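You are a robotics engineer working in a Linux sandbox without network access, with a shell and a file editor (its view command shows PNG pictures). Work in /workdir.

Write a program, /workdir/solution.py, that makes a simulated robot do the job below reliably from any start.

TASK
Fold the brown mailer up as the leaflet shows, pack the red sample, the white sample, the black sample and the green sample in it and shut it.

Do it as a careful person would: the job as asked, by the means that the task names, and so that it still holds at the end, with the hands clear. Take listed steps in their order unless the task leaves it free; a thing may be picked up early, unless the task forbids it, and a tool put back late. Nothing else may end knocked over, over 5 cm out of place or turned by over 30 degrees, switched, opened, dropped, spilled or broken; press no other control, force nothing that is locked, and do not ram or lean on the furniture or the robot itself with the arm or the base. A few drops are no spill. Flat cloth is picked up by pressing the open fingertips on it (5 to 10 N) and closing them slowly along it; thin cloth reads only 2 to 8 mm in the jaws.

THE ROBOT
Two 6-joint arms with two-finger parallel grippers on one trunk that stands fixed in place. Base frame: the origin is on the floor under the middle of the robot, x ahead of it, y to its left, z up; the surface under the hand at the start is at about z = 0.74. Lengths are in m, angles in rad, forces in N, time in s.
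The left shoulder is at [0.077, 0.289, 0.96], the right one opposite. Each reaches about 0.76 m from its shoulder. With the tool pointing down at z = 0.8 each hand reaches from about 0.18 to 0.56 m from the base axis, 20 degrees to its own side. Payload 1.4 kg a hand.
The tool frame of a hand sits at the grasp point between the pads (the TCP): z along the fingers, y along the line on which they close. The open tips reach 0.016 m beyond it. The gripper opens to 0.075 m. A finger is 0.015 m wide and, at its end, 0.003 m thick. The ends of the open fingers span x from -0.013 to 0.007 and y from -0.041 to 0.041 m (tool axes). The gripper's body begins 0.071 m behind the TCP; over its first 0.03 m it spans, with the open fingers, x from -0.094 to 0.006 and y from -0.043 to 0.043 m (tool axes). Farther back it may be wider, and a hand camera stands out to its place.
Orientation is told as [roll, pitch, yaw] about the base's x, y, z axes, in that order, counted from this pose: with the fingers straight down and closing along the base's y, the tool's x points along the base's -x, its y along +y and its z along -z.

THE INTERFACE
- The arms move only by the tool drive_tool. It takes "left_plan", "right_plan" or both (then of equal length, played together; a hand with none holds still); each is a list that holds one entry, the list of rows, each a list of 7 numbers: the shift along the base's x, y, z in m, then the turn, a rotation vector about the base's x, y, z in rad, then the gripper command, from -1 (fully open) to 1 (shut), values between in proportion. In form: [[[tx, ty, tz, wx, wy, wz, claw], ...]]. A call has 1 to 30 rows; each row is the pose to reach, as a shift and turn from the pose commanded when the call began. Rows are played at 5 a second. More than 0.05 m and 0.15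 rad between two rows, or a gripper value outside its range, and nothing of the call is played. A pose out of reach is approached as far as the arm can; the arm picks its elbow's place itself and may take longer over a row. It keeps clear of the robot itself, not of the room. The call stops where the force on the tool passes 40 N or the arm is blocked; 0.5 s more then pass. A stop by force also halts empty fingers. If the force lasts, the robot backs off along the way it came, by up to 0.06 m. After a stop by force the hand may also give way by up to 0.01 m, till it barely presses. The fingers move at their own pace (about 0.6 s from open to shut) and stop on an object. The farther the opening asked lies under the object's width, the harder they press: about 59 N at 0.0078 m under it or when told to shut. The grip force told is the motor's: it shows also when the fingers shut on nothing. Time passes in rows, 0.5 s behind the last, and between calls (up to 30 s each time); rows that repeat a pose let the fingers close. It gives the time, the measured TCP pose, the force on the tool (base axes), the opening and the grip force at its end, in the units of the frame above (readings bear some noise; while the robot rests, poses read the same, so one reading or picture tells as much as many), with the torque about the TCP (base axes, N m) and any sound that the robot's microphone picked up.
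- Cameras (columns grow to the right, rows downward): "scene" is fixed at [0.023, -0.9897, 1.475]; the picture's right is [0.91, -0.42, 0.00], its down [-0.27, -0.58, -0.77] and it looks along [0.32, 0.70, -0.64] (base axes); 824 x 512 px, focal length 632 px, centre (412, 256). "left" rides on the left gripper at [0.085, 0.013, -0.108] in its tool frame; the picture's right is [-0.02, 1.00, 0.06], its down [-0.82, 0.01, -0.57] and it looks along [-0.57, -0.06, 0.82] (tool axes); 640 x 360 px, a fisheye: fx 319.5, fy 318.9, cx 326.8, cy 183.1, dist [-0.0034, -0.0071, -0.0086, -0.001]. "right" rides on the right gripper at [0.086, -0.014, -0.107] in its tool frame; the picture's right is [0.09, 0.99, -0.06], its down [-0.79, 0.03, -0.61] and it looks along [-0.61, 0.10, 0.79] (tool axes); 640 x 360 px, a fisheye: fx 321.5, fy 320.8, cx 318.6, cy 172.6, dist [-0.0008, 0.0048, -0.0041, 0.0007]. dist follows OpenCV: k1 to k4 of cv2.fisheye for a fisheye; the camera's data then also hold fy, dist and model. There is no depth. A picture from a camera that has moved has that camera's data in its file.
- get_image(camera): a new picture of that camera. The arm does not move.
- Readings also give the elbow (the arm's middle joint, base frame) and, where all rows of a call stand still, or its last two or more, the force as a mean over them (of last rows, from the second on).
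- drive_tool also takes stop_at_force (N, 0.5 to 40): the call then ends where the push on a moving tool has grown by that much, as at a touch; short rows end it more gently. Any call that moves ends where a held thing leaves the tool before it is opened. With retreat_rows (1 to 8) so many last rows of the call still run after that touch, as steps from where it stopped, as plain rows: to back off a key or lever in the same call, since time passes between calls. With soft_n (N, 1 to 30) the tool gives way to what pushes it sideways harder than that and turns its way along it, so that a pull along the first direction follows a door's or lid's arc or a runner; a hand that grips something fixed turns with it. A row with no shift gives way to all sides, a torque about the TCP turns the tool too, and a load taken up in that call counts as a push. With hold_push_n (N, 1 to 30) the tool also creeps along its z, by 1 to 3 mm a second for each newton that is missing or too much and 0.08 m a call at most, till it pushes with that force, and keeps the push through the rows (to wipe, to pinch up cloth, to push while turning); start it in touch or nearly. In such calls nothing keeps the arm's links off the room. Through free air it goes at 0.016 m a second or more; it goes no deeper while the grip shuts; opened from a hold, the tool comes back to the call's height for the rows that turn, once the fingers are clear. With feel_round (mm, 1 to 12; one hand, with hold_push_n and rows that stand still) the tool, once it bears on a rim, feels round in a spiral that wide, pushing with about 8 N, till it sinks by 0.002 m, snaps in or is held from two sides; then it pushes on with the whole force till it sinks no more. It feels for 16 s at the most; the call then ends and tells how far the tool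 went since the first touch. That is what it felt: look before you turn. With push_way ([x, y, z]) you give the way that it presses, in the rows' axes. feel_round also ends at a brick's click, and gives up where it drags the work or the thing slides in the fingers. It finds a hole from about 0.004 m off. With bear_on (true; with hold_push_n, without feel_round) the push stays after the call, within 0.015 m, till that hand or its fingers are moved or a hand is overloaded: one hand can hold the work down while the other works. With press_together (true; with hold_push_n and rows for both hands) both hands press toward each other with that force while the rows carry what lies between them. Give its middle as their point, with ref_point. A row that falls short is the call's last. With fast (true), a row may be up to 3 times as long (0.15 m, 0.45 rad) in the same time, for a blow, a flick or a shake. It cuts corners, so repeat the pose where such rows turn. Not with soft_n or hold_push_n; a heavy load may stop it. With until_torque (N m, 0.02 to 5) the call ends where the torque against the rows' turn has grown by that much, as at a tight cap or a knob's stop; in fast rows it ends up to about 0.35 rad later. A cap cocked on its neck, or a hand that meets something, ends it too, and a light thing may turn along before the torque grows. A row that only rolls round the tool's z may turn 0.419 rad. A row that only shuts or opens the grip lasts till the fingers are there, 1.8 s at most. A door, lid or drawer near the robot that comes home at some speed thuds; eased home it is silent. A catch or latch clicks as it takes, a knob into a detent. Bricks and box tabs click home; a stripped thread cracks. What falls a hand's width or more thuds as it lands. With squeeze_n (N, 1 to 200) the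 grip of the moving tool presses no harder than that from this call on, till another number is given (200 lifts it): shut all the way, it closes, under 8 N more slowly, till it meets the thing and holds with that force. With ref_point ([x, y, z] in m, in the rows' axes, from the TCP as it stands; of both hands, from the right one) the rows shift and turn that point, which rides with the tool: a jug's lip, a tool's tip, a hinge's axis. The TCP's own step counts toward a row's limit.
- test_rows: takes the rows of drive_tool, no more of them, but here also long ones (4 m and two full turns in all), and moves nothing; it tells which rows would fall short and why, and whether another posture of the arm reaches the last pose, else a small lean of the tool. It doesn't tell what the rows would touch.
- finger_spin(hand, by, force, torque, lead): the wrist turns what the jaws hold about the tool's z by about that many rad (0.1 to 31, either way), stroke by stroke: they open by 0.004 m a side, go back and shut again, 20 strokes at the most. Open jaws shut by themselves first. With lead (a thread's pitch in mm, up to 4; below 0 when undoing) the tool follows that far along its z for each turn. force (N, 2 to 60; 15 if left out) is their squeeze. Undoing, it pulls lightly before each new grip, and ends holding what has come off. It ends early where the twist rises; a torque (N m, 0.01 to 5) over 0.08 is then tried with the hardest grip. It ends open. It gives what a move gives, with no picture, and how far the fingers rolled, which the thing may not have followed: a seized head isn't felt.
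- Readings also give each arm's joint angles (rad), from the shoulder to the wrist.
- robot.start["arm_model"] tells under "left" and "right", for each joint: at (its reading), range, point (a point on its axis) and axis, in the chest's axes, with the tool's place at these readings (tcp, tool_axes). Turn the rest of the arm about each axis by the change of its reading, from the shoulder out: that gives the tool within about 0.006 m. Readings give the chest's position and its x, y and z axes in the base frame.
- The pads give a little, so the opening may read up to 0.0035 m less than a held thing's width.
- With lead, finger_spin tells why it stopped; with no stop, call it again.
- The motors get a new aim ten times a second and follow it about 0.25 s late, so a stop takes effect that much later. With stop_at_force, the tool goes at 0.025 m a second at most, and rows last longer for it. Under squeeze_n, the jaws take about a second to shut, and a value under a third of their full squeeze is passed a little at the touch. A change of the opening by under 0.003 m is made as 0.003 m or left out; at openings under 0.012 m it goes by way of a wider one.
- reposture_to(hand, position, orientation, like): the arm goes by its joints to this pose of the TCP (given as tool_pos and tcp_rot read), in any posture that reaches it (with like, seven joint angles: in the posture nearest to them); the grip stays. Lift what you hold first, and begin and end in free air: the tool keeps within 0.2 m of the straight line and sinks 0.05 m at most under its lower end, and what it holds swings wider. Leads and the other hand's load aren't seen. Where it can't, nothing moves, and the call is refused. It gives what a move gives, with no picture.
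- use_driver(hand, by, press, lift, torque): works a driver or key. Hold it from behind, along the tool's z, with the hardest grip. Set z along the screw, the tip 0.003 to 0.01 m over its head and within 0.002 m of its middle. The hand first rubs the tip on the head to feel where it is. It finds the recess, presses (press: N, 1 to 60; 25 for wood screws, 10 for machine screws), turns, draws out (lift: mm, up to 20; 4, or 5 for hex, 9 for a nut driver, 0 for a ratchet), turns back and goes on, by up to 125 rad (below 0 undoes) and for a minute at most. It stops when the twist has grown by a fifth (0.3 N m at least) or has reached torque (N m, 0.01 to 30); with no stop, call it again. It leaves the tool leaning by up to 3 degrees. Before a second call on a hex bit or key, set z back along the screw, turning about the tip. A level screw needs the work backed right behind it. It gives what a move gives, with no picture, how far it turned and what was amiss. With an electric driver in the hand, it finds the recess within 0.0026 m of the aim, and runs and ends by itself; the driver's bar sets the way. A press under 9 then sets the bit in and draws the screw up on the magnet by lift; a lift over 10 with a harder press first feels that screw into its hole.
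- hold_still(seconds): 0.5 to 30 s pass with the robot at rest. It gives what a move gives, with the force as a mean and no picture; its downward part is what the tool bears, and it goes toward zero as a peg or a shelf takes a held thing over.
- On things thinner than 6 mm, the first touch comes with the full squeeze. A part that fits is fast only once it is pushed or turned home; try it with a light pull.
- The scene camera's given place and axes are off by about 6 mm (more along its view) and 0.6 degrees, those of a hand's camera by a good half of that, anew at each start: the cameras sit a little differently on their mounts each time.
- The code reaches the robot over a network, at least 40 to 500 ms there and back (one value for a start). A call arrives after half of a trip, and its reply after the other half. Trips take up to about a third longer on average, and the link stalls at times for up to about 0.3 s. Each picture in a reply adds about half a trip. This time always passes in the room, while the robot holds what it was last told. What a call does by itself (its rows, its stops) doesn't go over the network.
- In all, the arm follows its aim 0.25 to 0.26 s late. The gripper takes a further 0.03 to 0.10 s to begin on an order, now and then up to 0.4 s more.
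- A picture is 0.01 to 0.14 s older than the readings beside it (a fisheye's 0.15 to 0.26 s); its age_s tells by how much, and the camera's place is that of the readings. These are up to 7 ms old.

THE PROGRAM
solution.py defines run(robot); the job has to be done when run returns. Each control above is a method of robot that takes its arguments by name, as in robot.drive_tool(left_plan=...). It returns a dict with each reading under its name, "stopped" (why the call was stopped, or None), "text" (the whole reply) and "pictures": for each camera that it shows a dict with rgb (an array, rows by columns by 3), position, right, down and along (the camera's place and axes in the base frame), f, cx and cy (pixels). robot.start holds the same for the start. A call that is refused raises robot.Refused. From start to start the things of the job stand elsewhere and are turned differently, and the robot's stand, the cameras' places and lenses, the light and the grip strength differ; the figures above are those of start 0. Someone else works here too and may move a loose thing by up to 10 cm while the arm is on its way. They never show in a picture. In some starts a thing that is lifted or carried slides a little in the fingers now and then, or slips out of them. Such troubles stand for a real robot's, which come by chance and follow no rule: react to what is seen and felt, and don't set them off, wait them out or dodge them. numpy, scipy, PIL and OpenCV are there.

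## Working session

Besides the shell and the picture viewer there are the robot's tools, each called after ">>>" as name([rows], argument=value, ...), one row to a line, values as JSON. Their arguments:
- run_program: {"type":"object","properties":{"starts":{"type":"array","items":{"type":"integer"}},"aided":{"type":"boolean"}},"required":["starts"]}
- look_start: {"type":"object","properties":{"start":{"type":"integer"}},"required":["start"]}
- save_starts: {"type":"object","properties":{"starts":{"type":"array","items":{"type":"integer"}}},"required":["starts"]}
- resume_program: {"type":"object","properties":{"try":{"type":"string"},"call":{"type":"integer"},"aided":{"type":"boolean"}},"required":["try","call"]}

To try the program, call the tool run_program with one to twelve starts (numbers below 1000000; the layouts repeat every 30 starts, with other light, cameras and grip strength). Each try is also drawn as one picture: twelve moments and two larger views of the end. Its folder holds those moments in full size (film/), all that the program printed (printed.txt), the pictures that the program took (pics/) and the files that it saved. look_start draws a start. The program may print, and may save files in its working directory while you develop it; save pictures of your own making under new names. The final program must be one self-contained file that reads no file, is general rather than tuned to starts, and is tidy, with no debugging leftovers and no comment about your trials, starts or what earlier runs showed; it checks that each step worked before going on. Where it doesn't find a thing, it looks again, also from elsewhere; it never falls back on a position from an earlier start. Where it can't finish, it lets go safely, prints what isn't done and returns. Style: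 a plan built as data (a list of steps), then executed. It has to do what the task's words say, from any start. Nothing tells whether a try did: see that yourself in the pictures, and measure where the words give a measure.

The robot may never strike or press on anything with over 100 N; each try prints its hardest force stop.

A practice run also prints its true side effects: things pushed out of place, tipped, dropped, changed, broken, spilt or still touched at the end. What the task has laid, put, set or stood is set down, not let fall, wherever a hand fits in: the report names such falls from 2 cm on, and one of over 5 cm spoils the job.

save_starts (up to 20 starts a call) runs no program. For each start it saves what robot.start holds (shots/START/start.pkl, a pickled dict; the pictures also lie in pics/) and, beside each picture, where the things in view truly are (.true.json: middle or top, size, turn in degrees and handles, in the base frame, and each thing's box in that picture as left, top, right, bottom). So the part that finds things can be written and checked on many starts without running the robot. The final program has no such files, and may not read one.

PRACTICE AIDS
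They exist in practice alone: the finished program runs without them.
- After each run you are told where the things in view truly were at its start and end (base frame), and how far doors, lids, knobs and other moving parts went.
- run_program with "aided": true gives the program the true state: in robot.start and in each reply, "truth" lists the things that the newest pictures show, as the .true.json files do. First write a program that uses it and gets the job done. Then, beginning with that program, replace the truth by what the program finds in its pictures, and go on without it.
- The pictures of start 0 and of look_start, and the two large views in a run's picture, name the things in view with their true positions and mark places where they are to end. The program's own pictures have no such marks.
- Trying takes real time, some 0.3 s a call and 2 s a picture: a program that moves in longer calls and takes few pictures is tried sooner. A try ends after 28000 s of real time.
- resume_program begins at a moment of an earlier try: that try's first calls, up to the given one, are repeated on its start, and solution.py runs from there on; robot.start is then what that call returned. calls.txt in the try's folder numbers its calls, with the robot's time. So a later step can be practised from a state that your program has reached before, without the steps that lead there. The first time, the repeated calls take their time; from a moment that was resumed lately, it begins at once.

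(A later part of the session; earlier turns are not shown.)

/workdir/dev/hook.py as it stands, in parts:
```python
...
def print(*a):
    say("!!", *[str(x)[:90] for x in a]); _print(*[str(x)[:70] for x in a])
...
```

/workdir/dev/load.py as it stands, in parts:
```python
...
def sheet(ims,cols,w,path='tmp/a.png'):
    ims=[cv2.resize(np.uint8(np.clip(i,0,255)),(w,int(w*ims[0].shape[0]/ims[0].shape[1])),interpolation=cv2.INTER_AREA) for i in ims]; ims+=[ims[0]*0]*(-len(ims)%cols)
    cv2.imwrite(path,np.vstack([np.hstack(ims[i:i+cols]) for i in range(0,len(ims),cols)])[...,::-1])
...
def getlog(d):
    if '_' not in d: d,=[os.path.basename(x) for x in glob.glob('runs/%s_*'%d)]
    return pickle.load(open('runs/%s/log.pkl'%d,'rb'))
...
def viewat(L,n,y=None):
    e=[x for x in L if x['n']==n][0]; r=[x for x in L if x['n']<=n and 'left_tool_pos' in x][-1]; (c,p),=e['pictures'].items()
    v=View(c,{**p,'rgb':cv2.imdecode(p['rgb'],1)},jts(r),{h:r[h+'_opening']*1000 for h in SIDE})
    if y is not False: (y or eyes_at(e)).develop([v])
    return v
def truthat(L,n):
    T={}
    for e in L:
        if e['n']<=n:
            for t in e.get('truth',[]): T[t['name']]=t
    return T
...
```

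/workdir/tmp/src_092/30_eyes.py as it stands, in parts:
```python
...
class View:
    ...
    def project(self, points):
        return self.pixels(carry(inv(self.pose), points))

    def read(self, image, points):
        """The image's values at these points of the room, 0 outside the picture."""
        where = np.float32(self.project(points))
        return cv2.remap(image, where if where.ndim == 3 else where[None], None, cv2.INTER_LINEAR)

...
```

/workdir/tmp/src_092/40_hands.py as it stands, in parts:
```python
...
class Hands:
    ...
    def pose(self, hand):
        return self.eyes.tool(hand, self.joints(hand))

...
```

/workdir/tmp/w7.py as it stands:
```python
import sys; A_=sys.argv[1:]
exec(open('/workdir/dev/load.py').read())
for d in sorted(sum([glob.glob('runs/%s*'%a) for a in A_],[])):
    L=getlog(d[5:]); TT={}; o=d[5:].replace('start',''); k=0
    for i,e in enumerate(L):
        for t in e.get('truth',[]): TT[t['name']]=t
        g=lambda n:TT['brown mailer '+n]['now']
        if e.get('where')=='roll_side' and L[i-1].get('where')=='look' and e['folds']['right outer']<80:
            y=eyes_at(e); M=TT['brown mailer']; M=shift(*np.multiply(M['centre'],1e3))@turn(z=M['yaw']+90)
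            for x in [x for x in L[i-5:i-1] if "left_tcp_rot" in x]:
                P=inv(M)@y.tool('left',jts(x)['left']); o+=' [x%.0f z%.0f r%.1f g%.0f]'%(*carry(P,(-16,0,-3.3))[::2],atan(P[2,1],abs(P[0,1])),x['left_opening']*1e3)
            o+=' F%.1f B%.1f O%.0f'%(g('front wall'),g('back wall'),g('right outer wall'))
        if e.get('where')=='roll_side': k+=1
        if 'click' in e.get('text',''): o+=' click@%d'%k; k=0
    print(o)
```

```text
truly, at the start (base frame, m): brown mailer middle [0.397, -0.002, 0.733], turned -102.0 degrees; red sample middle [0.539, -0.301, 0.74], turned -39.0 degrees; brown mailer inside top [0.401, -0.002, 0.734], turned -102.0 degrees; white sample middle [0.499, 0.277, 0.74], turned -39.0 degrees; black sample middle [0.399, 0.39, 0.74], turned -125.0 degrees; green sample middle [0.45, -0.414, 0.74], turned 31.0 degrees; brown mailer right front ear middle [0.278, -0.107, 0.733], turned to -0.0 degrees (shut 90.0, open 0.0); brown mailer right wall top middle [0.361, -0.168, 0.733], turned to 0.0 degrees (shut 90.0, open 0.0); brown mailer right outer wall middle [0.369, -0.134, 0.733], turned to 0.0 degrees (shut 90.0, open 0.0); brown mailer right inner wall middle [0.354, -0.201, 0.733], turned to 0.0 degrees (shut 90.0, open 0.0); brown mailer right back ear middle [0.462, -0.147, 0.733], turned to 0.0 degrees (shut 90.0, open 0.0); brown mailer front wall middle [0.304, 0.019, 0.733], turned to 0.0 degrees (shut 90.0, open 0.0); brown mailer back wall middle [0.491, -0.022, 0.733], turned to -0.0 degrees (shut 90.0, open 0.0); brown mailer right lid wing middle [0.559, -0.155, 0.733], turned to 0.0 degrees (shut 90.0, open 0.0); brown mailer left front ear middle [0.333, 0.144, 0.733], turned to -0.0 degrees (shut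 90.0, open 0.0); brown mailer lid middle [0.583, -0.042, 0.733], turned to 0.0 degrees (shut 90.0, open 0.0)
truly, at the end (base frame, m): brown mailer left wall top middle [0.383, 0.101, 0.797], turned to 80.5 degrees (shut 90.0, open 0.0); brown mailer right wall top middle [0.388, -0.099, 0.796], turned to 83.6 degrees (shut 90.0, open 0.0); brown mailer left lid wing middle [0.383, 0.092, 0.77], turned to 92.4 degrees (shut 90.0, open 0.0); brown mailer right lid wing middle [0.387, -0.09, 0.77], turned to 92.0 degrees (shut 90.0, open 0.0); brown mailer left inner wall middle [0.383, 0.097, 0.766], turned to 98.7 degrees (shut 90.0, open 0.0); brown mailer left outer wall middle [0.383, 0.104, 0.765], turned to 89.6 degrees (shut 90.0, open 0.0); brown mailer right outer wall middle [0.388, -0.103, 0.765], turned to 89.6 degrees (shut 90.0, open 0.0); brown mailer right inner wall middle [0.387, -0.096, 0.766], turned to 95.7 degrees (shut 90.0, open 0.0); brown mailer lid middle [0.385, 0.001, 0.794], turned to 91.0 degrees (shut 90.0, open 0.0); brown mailer front wall middle [0.321, -0.001, 0.764], turned to 89.2 degrees (shut 90.0, open 0.0); brown mailer tuck flap middle [0.324, -0.001, 0.763], turned to 88.6 degrees (shut 90.0, open 0.0); brown mailer back wall middle [0.448, 0.002, 0.765], turned to 91.2 degrees (shut 90.0, open 0.0); white spirit bottle middle [0.291, -0.559, 0.855], turned 115.0 degrees
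truly, parts that move: brown mailer right front ear turns from 90 (shut) to 0 (open) degrees: -0 at the start, -0 to 91 on the way, 89.6 at the end; brown mailer right wall top turns from 90 (shut) to 0 (open) degrees: 0 at the start, 0 to 98 on the way, 83.6 at the end; brown mailer right outer wall turns from 90 (shut) to 0 (open) degrees: 0 at the start, 0 to 90.4 on the way, 89.6 at the end; brown mailer right inner wall turns from 90 (shut) to 0 (open) degrees: 0 at the start, 0 to 110.2 on the way, 95.7 at the end; brown mailer right back ear turns from 90 (shut) to 0 (open) degrees: 0 at the start, 0 to 90.6 on the way, 89.6 at the end; brown mailer front wall turns from 90 (shut) to 0 (open) degrees: 0 at the start, 0 to 91 on the way, 89.2 at the end; brown mailer back wall turns from 90 (shut) to 0 (open) degrees: -0 at the start, -0 to 91.2 on the way, 91.2 at the end; brown mailer right lid wing turns from 90 (shut) to 0 (open) degrees: 0 at the start, 0 to 172 on the way, 92 at the end
The mailer is folded, packed and shut.
```

```bash
cd /workdir; python tmp/w7.py 092 | cut -c1-8,66-200; cat src/55_carry.py; sed -n 1,112p src/35_table.py
```

```text
092_112 2] F91.3 B86.6 O90 click@4 click@4
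092_113 F92.1 B87.4 O90 click@11 click@6
092_114 F92.1 B89.0 O90 click@4 click@4
092_115 F92.1 B87.6 O90 click@5 click@6
092_116 F92.1 B88.1 O90 click@4 click@4
092_117 F91.9 B88.6 O90 click@4 click@4
092_118 2] F92.1 B90.3 O90 click@5 click@9
092_119 F92.1 B89.2 O90 click@4 click@4
092_120  F91.3 B88.8 O89 click@4 click@5
092_121 2] F91.4 B88.2 O90 click@5 click@6
092_122 F91.5 B85.4 O90 click@8 click@7
092_123 ] F91.0 B88.8 O90 click@4 click@4
# ---------------------------------------------------------------- carrying samples

SQUEEZE, HOVER, MARGINS = 15, 55, (0, -4, -8)
Grip = namedtuple("Grip", "hand twist lean ahead", defaults=[0])
SLOTS = [(x, side * 42, lean, ahead) for x, lean, ahead in ((29, 38, -8), (-21, 22, 0)) for side in (1, -1)]
DOORSTEPS = ((0, 215), (0, 185), (30, 200), (-30, 200), (0, 245))


def on_sample(job, spot, grip, rise=0, gap=WIDEST, press=0):
    frame = shift(*spot[:2], job.eyes.table) @ turn(z=spot[2] + grip.twist)
    return placed(frame, aim((grip.ahead, 0, 6 + rise), tilt(0, grip.lean), gap, force=(0, 0, -press)))


def closely(path):
    """The aims of a path, with more between them."""
    yield path[0]
    for first, second in zip(path, path[1:]):
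        count = int(strides(first.pose, second.pose, 22, 7)) + 1
        yield from (blend(first, second, (part + 1) / count) for part in range(count))


def clearance(job, hand, things, path):
    """About how many mm the arm has to spare along a path; things is a tree of points to keep off."""
    least = np.inf
    for goal in closely(path):
        balls = arm_balls(hand, goal.pose, goal.gap)
        middles, radii = balls[:, :3], balls[:, 3]
        height = middles[:, 2] - radii - job.eyes.table
        clutter = np.maximum(job.table.room(middles) - radii - 10 + height / 7, height - 275) / 2
        least = min(least, 3 * (job.eyes.joints(hand, goal.pose)[1] - 2), before_trunk(balls) - 5, clutter.min(),
                    height[radii > 12].min() - 8, (things.query(middles)[0] - radii - height / 25).min() - 2)
        if least < min(MARGINS):
            break
    return least


def plan_carry(job, colour, choices):
    """A grip on the sample and a spot to which it can be carried, from the first list of spots that has one."""
    spot = job.samples[colour]
    others = [place for name, place in job.samples.items() if name != colour]
    card = carry(job.eyes.mailer(), card_points(job.folds, 8))
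    things = cKDTree(np.vstack([card[card[:, 2] > job.eyes.table + 5], np.zeros((1, 3)),
                                *(sample_points(place, job.eyes.table + SAMPLE[2])[0] for place in others)]))
    hand = job.nearer_hand(spot)
    room_for = partial(clearance, job, hand, things)
    options = []
    for twist, cost in ((0, 0), (90, 15), (14, 20), (-14, 20), (27, 35), (-27, 35)):
        for grip in (Grip(hand, twist + half, lean) for half in (0, 180) for lean in (0, 15, -15, 30, -28, 42)):
            room = room_for([on_sample(job, spot, grip)])
            if room > min(MARGINS):
                room = min(room, room_for(way_to(job, spot, grip)))
                awkward = cost + abs(grip.lean) / 2 + abs(wrap(spot[2] + grip.twist)) / 15
                options.append((awkward - min(room, 25), room, grip))
    for targets, margin, (_, room, grip) in product(choices, MARGINS, sorted(options)):
        for target in targets if room > margin else ():
            if (room_for([on_sample(job, target, grip)]) > margin + 8 and room_for(way_to(job, target, grip)) > margin
                    and room_for(skim(job, spot, target, grip)) > margin):
                return grip, target
    raise Trouble(f"no way to take the {colour} sample")


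def way_to(job, spot, grip):
    """From the hand's home to where it hovers over a spot and sees it, coming down only at the end."""
    hover = on_sample(job, spot, grip._replace(ahead=grip.ahead - max(grip.lean, 0) / 2), HOVER)
    home = placed(np.eye(4), HOME, SIDE[grip.hand])
    return [home, *job.hands.swing(grip.hand, hover._replace(pose=shift(-10, 0, 45) @ hover.pose), home), hover]


def skim(job, start, end, grip):
    """The way of a held sample from one spot to another, level and low over the table."""
    start, end = (on_sample(job, spot, grip, 28, 0) for spot in (start, end))
    return [goal._replace(pose=shift(z=end.pose[2, 3] - goal.pose[2, 3]) @ goal.pose)
            for goal in [start] + job.hands.swing(grip.hand, end, start)]


def take(job, colour, grip):
    """Go to the sample, look at it closely and grip it. Returns the spot where it lies."""
    before = job.samples[colour]
    way = way_to(job, before, grip)
    job.visit(HOME, np.eye(4))
    job.hands.move({grip.hand: way}, 200, 0.2)
    job.spy_closely(grip.hand, colour, before)
    if colour not in job.samples or any(abs(job.samples[colour] - before) > 15):
        job.hands.move({grip.hand: way[::-1]}, 200)
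        raise Trouble(f"the {colour} sample is not where it was seen")
    spot = job.samples.pop(colour)
    job.hands.move({grip.hand: [on_sample(job, spot, grip, rise) for rise in (30, 18, 9, 3, 0)]}, wait=0.2)
    job.hands.move({grip.hand: [on_sample(job, spot, grip, gap=0)]}, wait=0.8, squeeze=SQUEEZE)
    still_held(job, colour, grip)
    return spot


def still_held(job, colour, grip):
    width = SAMPLE[0 if grip.twist % 180 == 90 else 1]
    need(abs(job.hands.gap(grip.hand) - width) < 6, f"the {colour} sample is not in the fingers")


def put(job, spot, grip, height, gap, way_out):
    """Set the held sample down, open to the gap, rise and go on along the way out."""
    at = partial(on_sample, job, spot, grip)
    job.hands.move({grip.hand: [at(height + 8, 0), at(height + 3, 0), at(height, 0, 1.5)]}, 80, 0.2)
    job.hands.move({grip.hand: [at(height, gap)] * 4 + [at(height + 20, gap), at(height + 35, gap)]}, 80)
    job.hands.move({grip.hand: way_out}, squeeze=FULL_SQUEEZE)


def move_sample(job, colour, *choices):
    """Carry a sample to a spot that can be reached, from the first list of spots that has one."""
    grip, target = plan_carry(job, colour, choices)
    spot = take(job, colour, grip)
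    job.hands.move({grip.hand: skim(job, spot, target, grip)})
    still_held(job, colour, grip)
    way = way_to(job, target, grip)[::-1]
    put(job, target, grip, 0, WIDEST, way[:1] * 2)
    seen = job.spy_closely(grip.hand, colour, target + (0, 0, wrap(grip.twist, 90)))
    job.hands.move({grip.hand: way}, 200)
    need(seen, f"the {colour} sample is not where it was put")


def in_room(spot, x, y, yaw):
    """A spot given in the frame of another spot, in the room."""
    return np.r_[lay_out(spot, [(x, y, 0)])[0, 0, :2], spot[2] + yaw]


def lay_ready(job, colour, side):
    """Bring the sample to lie square beside the box, by way of a slanting spot if the wrist needs that."""
    doorsteps = np.array([in_room(job.eyes.spot, x, side * y, yaw) for x, y in DOORSTEPS for yaw in (90, 270)])

    def lies_at(spot, reach):
        off = job.samples[colour] - spot
        return norm(off[:2]) < reach and abs(wrap(off[2], 180)) < 12

    for _ in range(4):
        if any(lies_at(spot, 15) for spot in doorsteps):
            return
        slanting = [spot + (0, side * out, yaw) for out in (30, 80) for yaw in (45, 135, 90) for spot in doorsteps]
        move_sample(job, colour, doorsteps, [spot for spot in slanting if not lies_at(spot, 80)])
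    raise Trouble(f"the {colour} sample does not lie ready")


def pack(job, colour):
    """Take the sample by its ends and set it into a free corner of the box."""
    berth_box(job, 2)
    take_stock(job)
    hand = job.nearer_hand(job.samples[colour])
    lay_ready(job, colour, SIDE[hand])
    job.inspect()
    need(at_berth(job, 3), "the box has been pushed aside")
    in_box = partial(in_room, job.eyes.spot)
    taken = np.array([(0, 0, 0), *job.packed.values()])

    def worth(slot):
        return min(norm((taken - in_box(*slot[:2], 0))[:, :2], axis=1).min(), 42), slot[1] * SIDE[hand]

    x, y, lean, ahead = max(SLOTS, key=worth)
    slot, grip = in_box(x, y, 90), Grip(hand, -90, lean, ahead)
    job.samples[colour][2] = slot[2] + wrap(job.samples[colour][2] - slot[2], 180)
    spot = take(job, colour, grip)
    for *stations, speed in (((spot, 25), (in_box(x - 15, SIDE[hand] * 200, 90), 82), 150),
                             ((in_box(x - 10, y, 90), 82), (slot, 45), 120)):
        job.hands.move({hand: [on_sample(job, place, grip, rise, 0) for place, rise in stations]}, speed)
        still_held(job, colour, grip)
    put(job, slot, grip, CARD, 69, [on_sample(job, in_box(x - 15, y, 90), grip, 110, 69)])
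    if job.upturned[colour]:
        job.packed[colour] = slot  # brown on brown it can't be seen, but the fingers have felt it all the way


def is_packed(job, colour):
    views = job.inspect()
    spots = np.array([in_room(job.eyes.spot, *spot) for spot in grid(range(-42, 43, 12), range(-72, 73, 12), range(0, 180, 30))])
    spot, match = find_packed(views[:2], colour, job.eyes.table + CARD, spots)
    if match > 0.3:
        job.packed[colour] = spot
        job.samples.pop(colour, None)
    return colour in job.packed


# ---------------------------------------------------------------- things on the table


def paint(view, colour):
    """How much each pixel looks like the top of this sample, from 0 to 1."""
    light, warmth, green = np.moveaxis(view.tint, -1, 0)
    grey = ramp(warmth, 0.25, 0.1) * ramp(abs(green), 0.12, 0.07)
    dark = ramp(light - cv2.blur(cv2.dilate(light, np.ones((45, 45))), (25, 25)), -0.3, -0.55)
    like = {"red": ramp(warmth - 2 * green, 0.45, 0.7) * ramp(green - 0.1 * ramp(warmth, 0.75, 1.2), -0.02, -0.06),
            "green": ramp(green, 0.07, 0.14),
            "black": grey * np.maximum(dark * ramp(light, -0.25, -0.5), ramp(light, -0.7, -1)),
            "white": grey * (1 - dark) * ramp(light, -1, -0.7)}[colour]
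    return like * view.clear


def sample_rim(floor):
    """Points round the foot of a sample, the way outward at each, and the way to its top."""
    rim, along, corner = (part[::2] for part in trace(SAMPLE[:2] / 2 * [(1, 1), (1, -1), (-1, -1), (-1, 1)]))
    return rim[corner > 3] + (0, 0, floor), np.cross((0, 0, 1), along[corner > 3]), SAMPLE * (0, 0, 1)


def find_sample(views, colour, floor, spots, step):
    """The spot, near one of these, where a sample of this colour lies, and how well it matches (0 to 1).

    A sample has a painted top with a groove along it, and brown sides.
    """
    rim, outward, up = sample_rim(floor)
    top = np.vstack([rim - 1.5 * outward, grid((-20, 0, 20), (-11, 11), [floor])]) + up
    shape = (top[abs(top[:, 1]) > 3], grid(np.linspace(-29, 29, 8), [0], [floor]) + up,
             rim + 0.2 * up, rim + 0.85 * up, rim + 2 * outward + up, rim + 4 * outward, rim + up)
    looks = []
    for view in views:
        like = paint(view, colour)
        line = np.log(view.rgb[..., 0 if colour == "green" else 1]) * (-1 if colour == "white" else 1)
        line = cv2.morphologyEx(line, cv2.MORPH_TOPHAT, np.ones((9, 9)))
        ridge = line / (cv2.dilate(line, np.ones((5, 5))) + 1e-6) if len(views) == 1 else 1.5
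        line = ramp(line, 0.03, 0.1) * ridge * view.clear
        line = np.maximum(line, 0.5 * ramp(cv2.GaussianBlur(line, (0, 0), 3), 0.05, 0.3))
        slope = np.hypot(*np.gradient(cv2.GaussianBlur(np.log(view.rgb[..., 2]), (0, 0), 1.2)))
        looks.append((view, like, line, ramp(slope, 0.006, 0.025) * view.clear, view.brown * (1 - like),
                      view.clear - (view.brown if colour == "white" else like)))

    def score(some):
        face, groove, low, high, beyond, before, border = (lay_out(some, points) for points in shape)
        normals = lay_out(some * (0, 0, 1), outward)
        total, seen = np.full((6, len(some)), 0.01), np.full((6, len(some)), 0.05)
        for view, like, line, edge, side, unlike in looks:
            rays = view.pose[:3, 3] - high
            distance = norm(rays, axis=-1)
            shown = ramp((rays * normals).sum(-1) / distance, 0.08, 0.4)
            clear = view.read(view.clear, high)
            sides = (view.read(side, low) + view.read(side, high)) / 2
            parts = ((view.read(like, face), clear), (view.read(unlike, beyond), clear),
                     (sides * shown + 0.015 * clear, clear * (shown + 0.025)),
                     (view.read(view.brown, before) * shown, clear * shown),
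                     (view.read(line, groove), view.read(view.clear, groove)), (view.read(edge, border), clear))
            sharpness = (view.focal[0] / distance[:, 0]) ** 2
            total += sharpness * [found.mean(1) for found, _ in parts]
            seen += sharpness * [could.mean(1) for _, could in parts]
        face, beyond, sides, before, groove, border = np.minimum(total / seen, 1)
        return (face * (0.1 + 0.9 * beyond) * (0.2 + 0.8 * sides) * (1 - 0.7 * before) * (0.15 + 0.85 * groove)
                * (0.1 + 0.9 * border))

    return climb(score, spots, step, 7)


def mean_seen(views, images, points):
    """The mean of the views' images over each set of points; a point that no view shows counts as 0."""
    return (sum(view.read(image, points) for view, image in zip(views, images))
            / (0.1 + sum(view.read(view.clear, points) for view in views))).mean(1)


def find_upturned(views, floor, spots, step):
    """As find_sample, for a sample that shows its underside: it is brown all over."""
    rim, outward, up = sample_rim(floor)
    inside = np.vstack([rim - 1.5 * outward, rim - 1.5 * outward + up, rim * (0.5, 0.5, 1) + up])
    likes = [view.brown * ramp(abs(view.tint[..., 2]), 0.13, 0.07) for view in views]

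    def score(some):
        body, low, high = (lay_out(some, points) for points in (inside, rim + 3 * outward, rim + 3 * outward + up))
        bounded = sum(np.maximum(view.read(view.clear - view.brown, low), view.read(view.clear - view.brown, high))
                      for view in views)
        shown = sum(np.maximum(view.read(view.clear, low), view.read(view.clear, high)) for view in views)
        return mean_seen(views, likes, body) ** 2 * (bounded / (0.1 + shown)).mean(1)

    return climb(score, spots, step, 7)


def find_packed(views, colour, floor, spots):
    """As find_sample, for a sample on the brown floor of the box: only its paint tells it."""
    top = grid(np.linspace(-28, 28, 8), (-18, -12, -6, 6, 12, 18), [floor + SAMPLE[2]])
    likes = [paint(view, colour) for view in views]
    return climb(lambda some: mean_seen(views, likes, lay_out(some, top)), spots, (5, 5, 12), 4)


class Table:
    """A map of the table top: how far each place is from its near edge and from anything in the way."""
    CELL, X, Y = 5, np.arange(60, 1000, 5), np.arange(-800, 801, 5)

    def __init__(self, views, mailer, samples):
        """The mailer and the samples, which can be moved, do not count as being in the way."""
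        height = mailer[2, 3] - CARD / 2
        cells = grid(self.X, self.Y, [height]).reshape(len(self.X), len(self.Y), 3)
        x, y = cells[..., 0], cells[..., 1]
        boxes = lay_out(samples, grid((-0.5, 0.5), (-0.5, 0.5), (0, 1)) * (SAMPLE + (10, 10, 2)) + (0, 0, height))
        bare, seen = 0.05, 0.05
        for view in views:
            light, warmth, green = np.moveaxis(cv2.GaussianBlur(view.tint, (0, 0), 1), -1, 0)
            plain = (np.hypot(*np.gradient(light)) < 0.022) & (abs(warmth) < 0.24) & (abs(green) < 0.08) & (light > -0.9)
            shown = cv2.erode(view.clear, np.ones((25, 25)))
            for corners in view.project(boxes):
                cv2.fillConvexPoly(shown, cv2.convexHull(np.int32(corners)), 0)
```

```bash
cd /workdir; tail -n 22 runs/092_start115/out.txt | cut -c1-220; echo; tail -n 22 runs/092_start116/out.txt | cut -c1-220
```

```text
#118 229s 7 fold the right front ear | [377  30   1 742] err[-0.1 -1.1 -0.2  2.6] rfe90
#124 247s 8 fold the right back ear | [377  30   1 742] err[-0.1 -2.1 -0.2  2.6] rbe89
#130 260s 9 curl the right side | [377  30   1 742] err[-0.1 -2.1 -0.2  2.6] rT16 rI6
   #165 heard: click, click
#173 381s 10 stand the walls up and l | [378  32   2 742] err[ 0.4 -0.   0.1  2.6] F89 rO90 rT84 rI95
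   #179 heard: click, click
#185 411s 11 lock the left side | [379  30   2 742] err[0.7 0.3 0.3 2.6] lO90 lT84 lI95
#193 426s 12 set the box straight for | [387   1   0 742] err[ 0.5  0.4 -0.2  2.6]
#222 477s 13 pack the red sample | [384  -6   2 742] err[ 0.8 -0.1  0.6  2.6]
   spy white True [407.4 500.8  30.9] true [ 396.  525. -149.  747.]
!! pack the white sample: the white sample is not where it was seen
   spy white False None true [ 390.  543. -150.  747.]
!! pack the white sample: the white sample is not where it was seen
   spy white True [317.8 194.5  91.2] true [342. 194.  91. 747.]
!! pack the white sample: the white sample is not where it was seen
!! pack the white sample: the white sample is not where it was seen
   spy white True [317.6 193.4  91.8] true [342. 194.  91. 747.]
!! pack the white sample: the white sample is not where it was seen
!! pack the white sample: the white sample is not where it was seen
#319 651s 14 pack the white sample | [384  -6   2 742] err[ 0.8 -0.3  0.7  2.6]
!! Not done: pack the white sample; pack the black sample; pack the green sample; set the box straight 
real 1001s cpu 42s

   spy white False None true [678. 304. -44. 745.]
   spy white False None true [678. 304. -44. 745.]
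!! pack the white sample: the white sample cannot be seen
   spy white False None true [678. 304. -44. 745.]
   spy white False None true [678. 304. -44. 745.]
   spy white False None true [678. 304. -44. 745.]
!! pack the white sample: the white sample cannot be seen
   spy white False None true [678. 304. -44. 745.]
   spy white False None true [678. 304. -44. 745.]
   spy white False None true [678. 304. -44. 745.]
!! pack the white sample: the white sample cannot be seen
   spy white False None true [678. 304. -44. 745.]
   spy white False None true [678. 304. -44. 745.]
   spy white False None true [678. 304. -44. 745.]
!! pack the white sample: the white sample cannot be seen
   spy white False None true [678. 304. -44. 745.]
   spy white False None true [678. 304. -44. 745.]
   spy white False None true [678. 304. -44. 745.]
!! pack the white sample: the white sample cannot be seen
#286 578s 14 pack the white sample | [390  11  -1 739] err[ 0.6 -0.8 -0.4  0.7] B89
!! Not done: pack the white sample; pack the black sample; pack the green sample; set the box straight 
real 969s cpu 71s
```

```bash
cd /workdir; grep -n "spy\|!!" runs/092_start115/out.txt | head -12 | cut -c1-200; echo; grep -n "spy\|!!\|^#" runs/092_start116/out.txt | head -40 | cut -c1-120; sed -n '/^def climb/,/^def /p' src/00_head.py src/30_eyes.py; dev/pics 092_start115 223-319; python - <<'E'
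exec(open('/workdir/dev/load.py').read())
for r in ('092_start115','092_start116'):
    L=getlog(r); last=None
    for e in L:
        for t in e.get('truth',[]):
            if t['name']=='white sample':
                p=np.int32(np.r_[np.multiply(t['centre'],1000),t['yaw']])
                if last is None or abs(p-last).max()>3: print(r,e['n'],e.get('where'),p)
                last=p
    print([(e['n'],list(e['pictures'])[0][0]) for e in L if e['n']>200 and e['call']=='get_image'])
E
```

```text
18:   spy white True [407.4 500.8  30.9] true [ 396.  525. -149.  747.]
19:!! pack the white sample: the white sample is not where it was seen
20:   spy white False None true [ 390.  543. -150.  747.]
21:!! pack the white sample: the white sample is not where it was seen
22:   spy white True [317.8 194.5  91.2] true [342. 194.  91. 747.]
23:!! pack the white sample: the white sample is not where it was seen
24:!! pack the white sample: the white sample is not where it was seen
25:   spy white True [317.6 193.4  91.8] true [342. 194.  91. 747.]
26:!! pack the white sample: the white sample is not where it was seen
27:!! pack the white sample: the white sample is not where it was seen
29:!! Not done: pack the white sample; pack the black sample; pack the green sample; set the box straight 

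1:#21 23s 0 find the mailer and the  | [411  68  -2 739] err[ 0.6 -0.7 -0.3  1. ]
2:#21 23s 1 move samples out of the  | [411  68  -2 739] err[ 0.6 -0.7 -0.3  1. ]
3:#28 60s 2 slide the mailer between | [391   6   0 739] err[-0.1 -0.6 -0.5  1. ]
4:#46 86s 3 look at the mailer close | [391   7   0 739] err[ 0.   0.4 -0.5  0.7]
5:#56 109s 4 fold the left front ear | [391   7   1 739] err[ 0.1 -0.5 -0.4  0.7] lfe90
7:#62 128s 5 fold the left back ear | [391   7   1 739] err[ 0.1  0.5 -0.4  0.7] lbe90
9:#68 140s 6 curl the left side | [391   7   1 739] err[ 0.1  0.5 -0.4  0.7] lT16 lI7
10:#79 166s 7 fold the right front ear | [391   5   1 739] err[ 0.2 -0.8  0.6  0.7] rfe90
11:#85 185s 8 fold the right back ear | [391   5   1 739] err[ 0.2 -0.8  0.6  0.7] rbe90
13:#91 198s 9 curl the right side | [391   5   1 739] err[ 0.2 -1.8  0.6  0.7] rT16 rI7
15:#131 314s 10 stand the walls up and l | [392   5   0 739] err[ 1.  -1.3  0.4  0.7] F90 rO90 rT82 rI97
17:#143 343s 11 lock the left side | [392   3   1 739] err[ 1.4 -0.6 -0.5  0.7] lO90 lT84 lI96
18:#143 343s 12 set the box straight for | [392   3   1 739] err[ 1.4 -0.6 -0.5  0.7]
19:#172 396s 13 pack the red sample | [390  11  -1 739] err[ 0.6 -0.8 -0.3  0.7]
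20:   spy white False None true [652. 302. -44. 745.]
21:!! pack the white sample: the white sample is not where it was seen
22:   spy white False None true [678. 304. -44. 745.]
23:   spy white False None true [678. 304. -44. 745.]
24:   spy white False None true [678. 304. -44. 745.]
25:!! pack the white sample: the white sample cannot be seen
26:   spy white False None true [678. 304. -44. 745.]
27:   spy white False None true [678. 304. -44. 745.]
28:   spy white False None true [678. 304. -44. 745.]
29:!! pack the white sample: the white sample cannot be seen
30:   spy white False None true [678. 304. -44. 745.]
31:   spy white False None true [678. 304. -44. 745.]
32:   spy white False None true [678. 304. -44. 745.]
33:!! pack the white sample: the white sample cannot be seen
34:   spy white False None true [678. 304. -44. 745.]
35:   spy white False None true [678. 304. -44. 745.]
36:   spy white False None true [678. 304. -44. 745.]
37:!! pack the white sample: the white sample cannot be seen
38:   spy white False None true [678. 304. -44. 745.]
39:   spy white False None true [678. 304. -44. 745.]
40:   spy white False None true [678. 304. -44. 745.]
41:!! pack the white sample: the white sample cannot be seen
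42:#286 578s 14 pack the white sample | [390  11  -1 739] err[ 0.6 -0.8 -0.4  0.7] B89
43:!! Not done: pack the white sample; pack the black sample; pack the green sample; set the box straight 
def climb(score, spots, step, rounds):
    """The spot with the highest score, sought ever more finely round the best of the given ones."""
    around = grid(*[(-1, 0, 1)] * 3) * step
    for finer in 0.6 ** np.arange(rounds + 1):
        scores = np.concatenate([score(part) for part in np.array_split(spots, 1 + len(spots) // 2000)])
        best = spots[np.argsort(-scores)[:max(3, int(24 * finer), len(spots) // 50)]]
        spots = (best[:, None] + around * finer).reshape(-1, 3)
    return best[0], scores.max()


# ---------------------------------------------------------------- pictures

GLARE = 252


class View:
    """One picture. Its camera's true pose, and with it the robot's outline, are filled in by Eyes."""

    def __init__(self, camera, picture, joints, gaps):
        self.camera, self.joints, self.gaps = camera, joints, gaps
        self.rgb = cv2.GaussianBlur(np.float32(picture["rgb"]), (0, 0), 0.8) + 4
        self.focal = np.array([picture["f"], picture.get("fy") or picture["f"]])
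        self.centre = np.array([picture["cx"], picture["cy"]])
        self.fisheye = picture["dist"] if picture.get("model") == "fisheye" else None
        self.pose = shift(*np.multiply(picture["position"], 1000))
        left, _, right = np.linalg.svd(np.transpose([picture["right"], picture["down"], picture["along"]]))
        self.pose[:3, :3] = left @ right
        self.mount = inv(links(camera, joints[camera])[-1]) @ self.pose if camera in SIDE else self.pose
        self.slack = np.zeros(6)
        self.clear = self.tint = self.brown = self.card = None

    def pixels(self, local):
        """Where points, given in the camera's own frame, fall in the picture."""
        if self.fisheye is None:
            return self.centre + self.focal * local[..., :2] / np.maximum(local[..., 2:], 1)
        radius = np.hypot(local[..., :1], local[..., 1:2]) + 1e-9
        angle = np.minimum(np.arctan2(radius, local[..., 2:]), 1.4)
        bent = angle * np.polyval([*self.fisheye[::-1], 1], angle ** 2)
        return self.centre + self.focal * local[..., :2] * (bent / radius)

    def project(self, points):
        return self.pixels(carry(inv(self.pose), points))

    def read(self, image, points):
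        """The image's values at these points of the room, 0 outside the picture."""
        where = np.float32(self.project(points))
        return cv2.remap(image, where if where.ndim == 3 else where[None], None, cv2.INTER_LINEAR)

    def hide(self, balls):
        """Mark what the robot covers, and the dark corners of a fisheye."""
        clear = np.ones(self.rgb.shape[:2], np.uint8)
        if self.fisheye is not None:
            clear = cv2.circle(0 * clear, np.int32(self.centre).tolist(), int(0.96 * self.focal[0]), 1, -1)
        ring = np.arange(0, 360, 30)[:, None]
        for middle, radius in zip(carry(inv(self.pose), balls[:, :3]), balls[:, 3]):
            if middle[2] > 0 and norm(middle) > 1.05 * radius:
                axes = np.linalg.svd(middle[None])[2] * radius / np.sqrt(1 - radius ** 2 / (middle @ middle))
                cv2.fillPoly(clear, [np.int32(self.pixels(middle + cos(ring) * axes[1] + sin(ring) * axes[2]))], 0)
        self.clear = np.float32(clear)

    def balance(self, white):
        """Express the colours against the table's: brightness, warmth and greenness, all as logarithms."""
        red, green, blue = np.moveaxis(np.log(self.rgb / np.float32(white)), -1, 0)
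        self.tint = np.dstack([green, red - blue, green - (red + blue) / 2])
        self.brown = ramp(red - blue, 0.09, 0.25) * self.clear
        self.card = 2 * self.brown - self.clear

    def without(self, mask):
        """This view with a part of it blanked out."""
        view, rest = copy(self), 1 - cv2.dilate(mask, np.ones((5, 5)))
        view.clear, view.brown = self.clear * rest, self.brown * rest
        return view

    def silhouette(self, mailer, folds, names=PANELS):
        mask = np.zeros(self.rgb.shape[:2], np.uint8)
        for name, pose in panel_poses(folds).items():
            for face in (-CARD / 2, CARD / 2) if name in names else ():
                outline = self.project(carry(mailer @ pose @ shift(z=face), EDGES[name][0]))
                cv2.fillPoly(mask, [np.int32(np.clip(outline, -3000, 3000) * 8)], 1, shift=3)
        return np.float32(mask)

    def outline(self, mailer, folds, names):
        """The points of these panels that bound the mailer in the picture, and the outward way at each."""
        points, ways = [], []
        for name, pose in panel_poses(folds).items():
            if name in names:
                edge, way, corner = EDGES[name]
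                points.append([carry(pose @ shift(z=face), edge[corner > 3]) for face in (-CARD / 2, CARD / 2)])
                ways.append(way[corner > 3] @ pose[:3, :3].T)
        points, ways = np.tile(np.concatenate(points, 1), (1, 2, 1)), np.vstack(ways)
        spots = self.project(carry(mailer, points))
        along = self.project(carry(mailer, points[0] + np.r_[ways, -ways])) - spots[0]
        outward = along[:, ::-1] * (1, -1) / (norm(along, axis=1, keepdims=True) + 1e-9)
        outer = ((spots * outward).sum(-1).argmax(0), np.arange(len(outward)))
        points, spots = points[outer], spots[outer]
        covered = profile(self.silhouette(mailer, folds), spots, outward, [-4, -2, 2, 3.5, 5]) > 0.5
        keep = (covered == (True, True, False, False, False)).all(1)
        return points[keep], spots[keep], outward[keep]

    def card_edges(self, spots, outward, span):
        """How far outward of each spot the card ends, in pixels, and whether it ends within the span."""
        steps = np.arange(-span - 5, span + 5.1, 0.5)
        blue, warmth, clear = (profile(image, spots, outward, steps)
                               for image in (self.rgb[..., 2], self.tint[..., 1], self.clear))
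        inner, outer = np.s_[:, 2:-18], np.s_[:, 18:-2]
        slope = blue[:, 11:-9] - blue[:, 9:-11]
        likely = (warmth[inner] - warmth[outer] > 0.15) & (blue[outer] > 1.2 * blue[inner])
        strength = slope * likely * (clear[inner] * clear[outer] > 0.9)
        rows, peak = np.arange(len(spots)), 1 + strength[:, 1:-1].argmax(1)
        before, at, after = (slope[rows, peak + step] for step in (-1, 0, 1))
        fine = np.clip(0.25 * (before - after) / np.minimum(before - 2 * at + after, -1e-6), -0.5, 0.5)
        return steps[10 + peak] + fine, (strength[rows, peak] > 2.5) & (at >= np.maximum(before, after))


def profile(image, spots, ways, steps):
092_start115 0 __init__ [ 414  470  747 -147]
092_start115 224 take [ 399  515  747 -149]
092_start115 225 look [ 396  525  747 -149]
092_start115 226 take [ 390  543  747 -150]
092_start115 258 move_sample [345 194 779  91]
092_start115 259 put [343 194 749  91]
[(203, 'r'), (206, 'l'), (207, 'r'), (208, 's'), (211, 'r'), (220, 'l'), (221, 'r'), (222, 's'), (225, 'l'), (233, 'l'), (234, 'r'), (235, 's'), (238, 'l'), (246, 'l'), (247, 'r'), (248, 's'), (250, 'l'), (251, 'r'), (252, 's'), (255, 'l'), (262, 'l'), (265, 'l'), (266, 'r'), (267, 's'), (270, 'l'), (278, 'l'), (279, 'r'), (280, 's'), (283, 'l'), (291, 'l'), (292, 'r'), (293, 's'), (295, 'l'), (296, 'r'), (297, 's'), (300, 'l'), (308, 'l'), (309, 'r'), (310, 's'), (313, 'l')]
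092_start116 0 __init__ [592 298 745 -43]
092_start116 174 take [650 302 745 -44]
092_start116 176 take [678 304 745 -44]
[(204, 'l'), (205, 'r'), (206, 's'), (208, 'l'), (209, 'r'), (210, 's'), (212, 'l'), (213, 'r'), (214, 's'), (216, 'l'), (217, 'r'), (218, 's'), (225, 'l'), (226, 'r'), (227, 's'), (229, 'l'), (230, 'r'), (231, 's'), (233, 'l'), (234, 'r'), (235, 's'), (237, 'l'), (238, 'r'), (239, 's'), (246, 'l'), (247, 'r'), (248, 's'), (250, 'l'), (251, 'r'), (252, 's'), (254, 'l'), (255, 'r'), (256, 's'), (258, 'l'), (259, 'r'), (260, 's'), (267, 'l'), (268, 'r'), (269, 's'), (271, 'l'), (272, 'r'), (273, 's'), (275, 'l'), (276, 'r'), (277, 's'), (279, 'l'), (280, 'r'), (281, 's')]
```

```bash
cd /workdir; cat > tmp/v1.py <<'E'
import sys; A_=sys.argv[1:]
exec(open('/workdir/dev/load.py').read())
ims=[]; col=A_[0]
for a in A_[1:]:
    r,ns=a.split(':'); L=getlog(r)
    for n in map(int,ns.split(',')):
        v=viewat(L,n); t=truthat(L,n)[col+' sample']; c=np.multiply(t['centre'],1000)
        p=v.project(c[None])[0]; im=np.uint8(np.clip(v.rgb,0,255)).copy(); cv2.circle(im,np.int32(p).tolist(),int(70*v.focal[0]/norm(c-v.pose[:3,3])),(255,0,0),1)
        ims.append(cv2.resize(im,(640,360)))
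sheet(ims,2,640)
E
python - <<'E'
exec(open('/workdir/dev/load.py').read())
L=getlog('092_start116'); print([(e['n'],list(e['pictures'])[0][0]) for e in L if 170<e['n']<204 and e['call']=='get_image'])
E
python tmp/v1.py white 092_start115:262,270 092_start116:175,208,212,216
```

```text
[(171, 'r'), (172, 's'), (175, 'l'), (183, 'l'), (184, 'r'), (185, 's'), (187, 'l'), (188, 'r'), (189, 's'), (191, 'l'), (192, 'r'), (193, 's'), (195, 'l'), (196, 'r'), (197, 's')]
```

View /workdir/tmp/a.png

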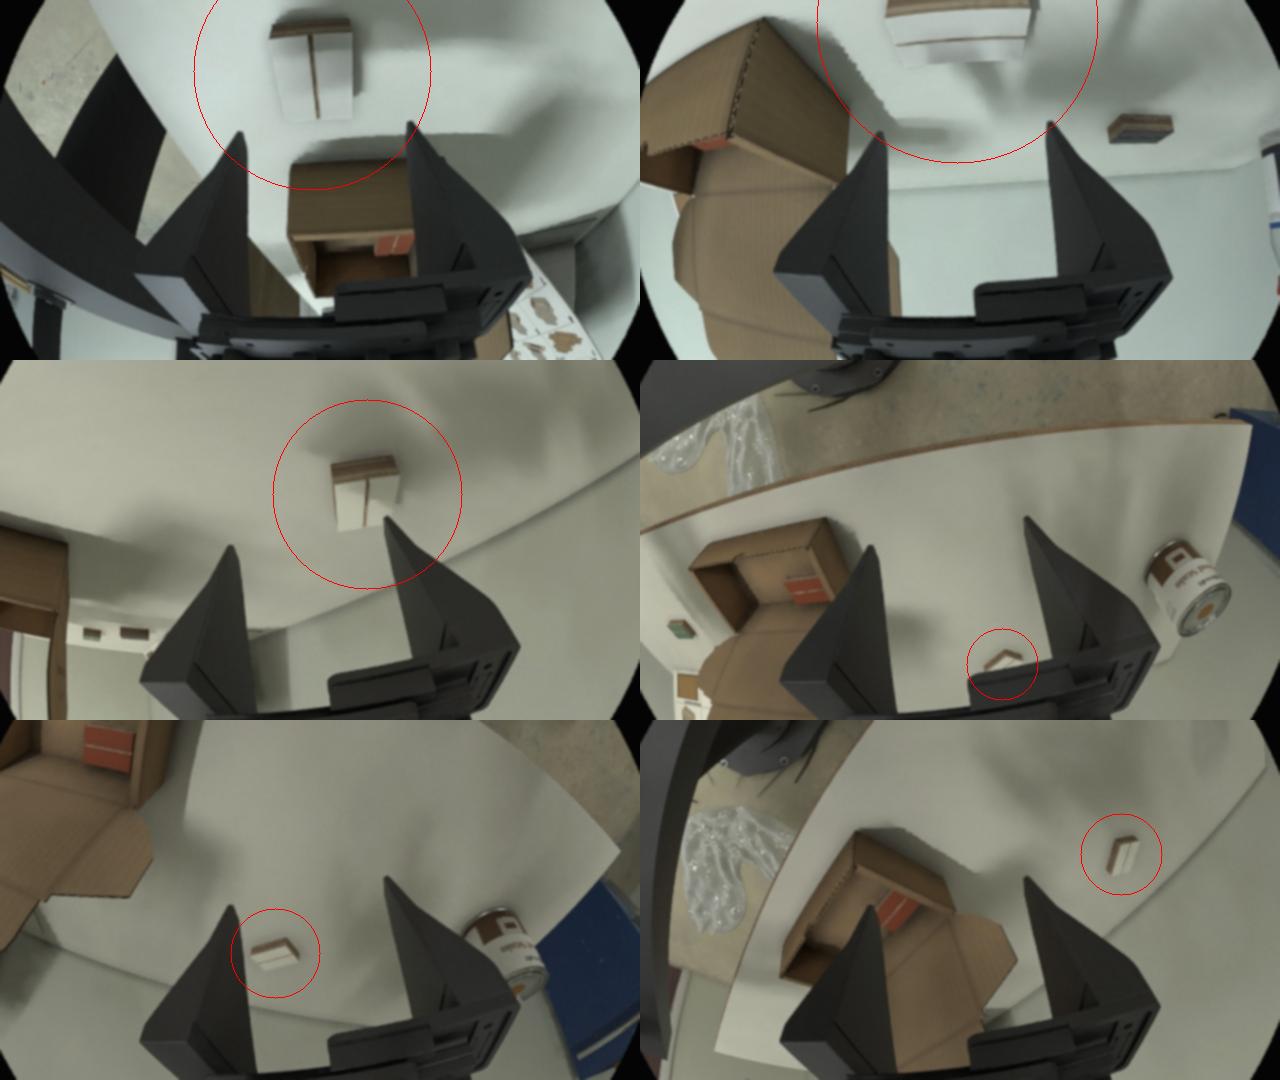

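```bash
cd /workdir; dev/tr 092_start115 268 272 w | cut -c1-260; cat tmp/s3.py; cat tmp/s2.py; sed -n '/def develop/,/def seek/p' src/30_eyes.py; sed -n '/^def palest/,/^class/p' src/30_eyes.py;  sed -n '/^def before_trunk/,/^def /p' src/*.py; sed -n '/    def before_trunk/,/    def /p' src/30_eyes.py
```

```text
268 visit L 261,270,191 g75 R 260,-271,190 g75  |
269 take L 356,195,60 g75  |
271 take L 260,270,190 g75  |
272 let_go  |
import sys; A_=sys.argv[1:]
import os; os.environ['OMP_NUM_THREADS']='1'
exec(open('/workdir/dev/load.py').read())
cv2.setNumThreads(1)
D={}
for d in sorted(glob.glob('runs/0[6-9]*')+glob.glob('runs/1*')):
    if os.path.exists(d+'/out.txt') and 'find the mailer and the' in open(d+'/out.txt').read(): D[d.split('start')[1]]=d[5:]
only=[a for a in A_ if a.isdigit()]; cols=[a for a in A_ if a in COLOURS] or COLOURS
def one(d):
    L=getlog(d); N=[e['n'] for e in L if e['call']=='get_image'][:13]; e=[x for x in L if x['n']>N[-1]][0]; y=eyes_at(e); y.white={}; V=[viewat(L,n,False) for n in N]; y.develop(V); y.fit(V,{},spans=(5,3)); T=truthat(L,N[-1]); o=[]
    for c in cols:
        t=T[c+' sample']; t=np.r_[np.multiply(t['centre'][:2],1e3),t['yaw']]; s,m=find_sample(V,c,y.table,ANYWHERE,(6,6,18))
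        s2,m2=find_sample(V,c,y.table,ANYWHERE[norm(ANYWHERE[:,:2]-t[:2],axis=1)>70],(6,6,18)) if 'neg' in A_ else (0,0)
        if 'true' in A_: s3,m3=find_sample(V,c,y.table,t[None],(3,3,5)); print(d,c,'found %.2f'%m,s,'true %.2f'%m3,s3-t,np.int32(list(y.white.values())).tolist())
        o.append((c,norm(s[:2]-t[:2]),abs(wrap(s[2]-t[2],180)),m,m2))
    return o
from multiprocessing import Pool
K=[v for k,v in D.items() if not only or k in only]; R=Pool().map(one,K)
for i,c in enumerate(cols):
    X=np.array([r[i][1:] for r in R]); print(c,len(X),'err',np.percentile(X[:,0],[50,90]),'match',np.percentile(X[:,2]*100,[0,5,20,50]),'false',np.percentile(X[:,3]*100,[50,90,100]),'|',' '.join('%s:%.0f/%.0f/m%.2f'%(k.split('start')[1],*x[:3]) for k,x in zip(K,X) if x[0]>8 or x[1]>8 or x[2]<.3))
import sys; A_=sys.argv[1:]
import os; os.environ['OMP_NUM_THREADS']='1'
exec(open('/workdir/dev/load.py').read())
cv2.setNumThreads(1)
C=[c for c in pickle.load(open('tmp/close.pkl','rb')) if (c[2] in A_ or 'all' in A_) and c[4]<20]
def one(i):
    d,n,col,t,tl,L=C[i]; j=Job.__new__(Job); j.eyes=y=eyes_at(L[1]); v=viewat(L,n,y); j.look=lambda *a:[v]; j.samples={}; j.upturned={}; j.table=None; j.folds=L[1]['folds']
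    M=[]; f0=globals().get('_f0') or find_sample; globals()['_f0']=f0
    globals()['find_sample']=lambda *a:(M.append(f0(*a)),M[-1])[1]
    j.spy_closely(v.camera,col,t+np.random.RandomState(i).uniform(-7,7,3)); s,m=M[-1]; e=s-t; e[2]=wrap(e[2],180)
    im=v.rgb.copy()
    for sp,cl in ((t,(0,255,0)),(s,(255,0,0))):
        for u in v.project(lay_out(sp,grid((-31,31),(-21,21),[y.table+18]))[0]): cv2.circle(im,tuple(np.int32(u).tolist()),2,cl,-1)
    c=np.int32(np.clip(v.project(np.r_[t[:2],y.table+9]),(110,90),(530,270))); im=im[c[1]-90:c[1]+90,c[0]-110:c[0]+110].copy(); cv2.putText(im,'%d'%i,(3,14),0,.5,(0,0,255),1)
    return e,m,im
from multiprocessing import Pool
R=Pool().map(one,range(len(C))); E=np.array([r[0] for r in R]); M=np.array([r[1] for r in R]); D=norm(E[:,:2],axis=1)
print(len(C),'err pct',np.percentile(D,[50,80,90,95,99]),'yaw',np.percentile(abs(E[:,2]),[50,90,99]),'match',np.percentile(M*100,[0,2,10,50]))
B=[i for i in np.argsort(-D) if D[i]>7 or abs(E[i,2])>6 or M[i]<.3]
print(len(B),'; '.join('%d %s:%d %.0f/%.0f m%.2f'%(i,C[i][0].replace('_start','_'),C[i][1],D[i],E[i,2],M[i]) for i in B[:24]))
if B: sheet([R[i][2] for i in B[:20]],5,240)
    def develop(self, views):
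        """Give the views their true poses, mask the robot and take the colour cast out."""
        for view in views:
            view.pose = self.camera(view, self.state) @ nudge(view.slack)
            balls = {hand: arm_balls(hand, self.tool(hand, view.joints[hand]), view.gaps[hand]) for hand in SIDE}
            view.hide(np.vstack([some[:-2] if hand == view.camera else some + (0, 0, 0, 8)
                                 for hand, some in balls.items()]))
        top = grid(np.arange(320, 680, 8), np.arange(-500, 500, 8), [self.table])
        for camera in {view.camera for view in views} - set(self.white):
            self.white[camera] = palest([view for view in views if view.camera == camera], top, 25)
        for view in views:
            view.balance(self.white[view.camera])

    def fit_mounts(self, views):
        """Correct the place of each hand's camera by where it sees its own open fingertips."""
        for hand in SIDE:
            own = [view for view in views if view.camera == hand]
            view, mount = own[0], self.PART[hand][-6:]
            tips = [(7.5, side * (np.mean([each.gaps[hand] for each in own]) / 2 + 1.5), 15) for side in (1, -1)]

            def expected(state):
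                return view.pixels(carry(inv(view.mount @ nudge(state[mount])), tips)).ravel()

            brightness = np.median([each.rgb.max(2) for each in own], 0)
            seen = np.ravel([fingertip(brightness, guess) for guess in expected(self.state).reshape(2, 2)])
            start = self.state.copy()
            for _ in range(3):
                slope = slopes(expected, self.state, mount)
                gain = self.doubt @ slope.T @ inv(slope @ self.doubt @ slope.T + 0.6 ** 2 * np.eye(4))
                self.state = start + gain @ (seen - expected(self.state) + slope @ (self.state - start))
            self.doubt -= gain @ slope @ self.doubt

    def seek(self, views, folds, spots, step):
def palest(views, points, percent):
    """The colour of the bare table, taken from the palest of these points of it."""
    seen = np.vstack([view.read(view.rgb, points)[view.read(view.clear, points) > 0.99] for view in views])
    white = np.median(seen[seen[:, 2] >= np.percentile(seen[:, 2], 100 - percent)], 0)
    shaded = seen[(seen.max(1) < GLARE) & (seen[:, 2] > 0.7 * white[2])]
    if white.max() > GLARE and len(shaded) > 20:
        return np.median(shaded / shaded[:, 2:], 0) * white[2]
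    return white


def slopes(function, values, which):
    """The derivatives of a function by some of its values."""
    steps, base = 0.01 * np.eye(len(values)), function(values)
    result = np.zeros((len(base), len(values)))
    for index in which:
        result[:, index] = (function(values + steps[index]) - base) / 0.01
    return result


def fingertip(brightness, guess):
    """The pixel at which the dark finger near this guess ends."""
    corner = np.int32(guess) - (25, 22)
    patch = brightness[corner[1]:corner[1] + 50, corner[0]:corner[0] + 50]
    patch = cv2.resize(patch, None, fx=4, fy=4, interpolation=cv2.INTER_CUBIC)
    level = (np.percentile(patch[-30:], 15) + np.percentile(patch[:40], 30)) / 2
    for _ in range(2):
        blobs = ndimage.label(patch < level)[0]
        rows, columns = np.nonzero(blobs == 1 + np.bincount(blobs[-1], minlength=2)[1:].argmax())
        end = rows < rows.min() + 12
        column, row = columns[end].mean(), rows[end].mean() - 6.5
        level = ndimage.map_coordinates(patch, [[row - 15, row + 23], [column] * 2], order=1, mode="nearest").mean()
    return corner + (np.array([column, row]) + 0.5) / 4 - 0.5


class Eyes:
def before_trunk(balls):
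    """About how far the balls keep out of the room that the robot guards before its trunk."""
    x, _, z, radius = balls.T
    return np.maximum(x - radius - 176, 2 * (z - radius - 865)).min()


def arm_balls(hand, pose, gap):
    def before_trunk(self, hand, pose, gap):
        """How far the robot, by its readings, takes the arm to be from the room that it guards."""
        return before_trunk(arm_balls(hand, links(hand, self.joints(hand, pose)[0])[-1], gap))

    def camera(self, view, state):
```

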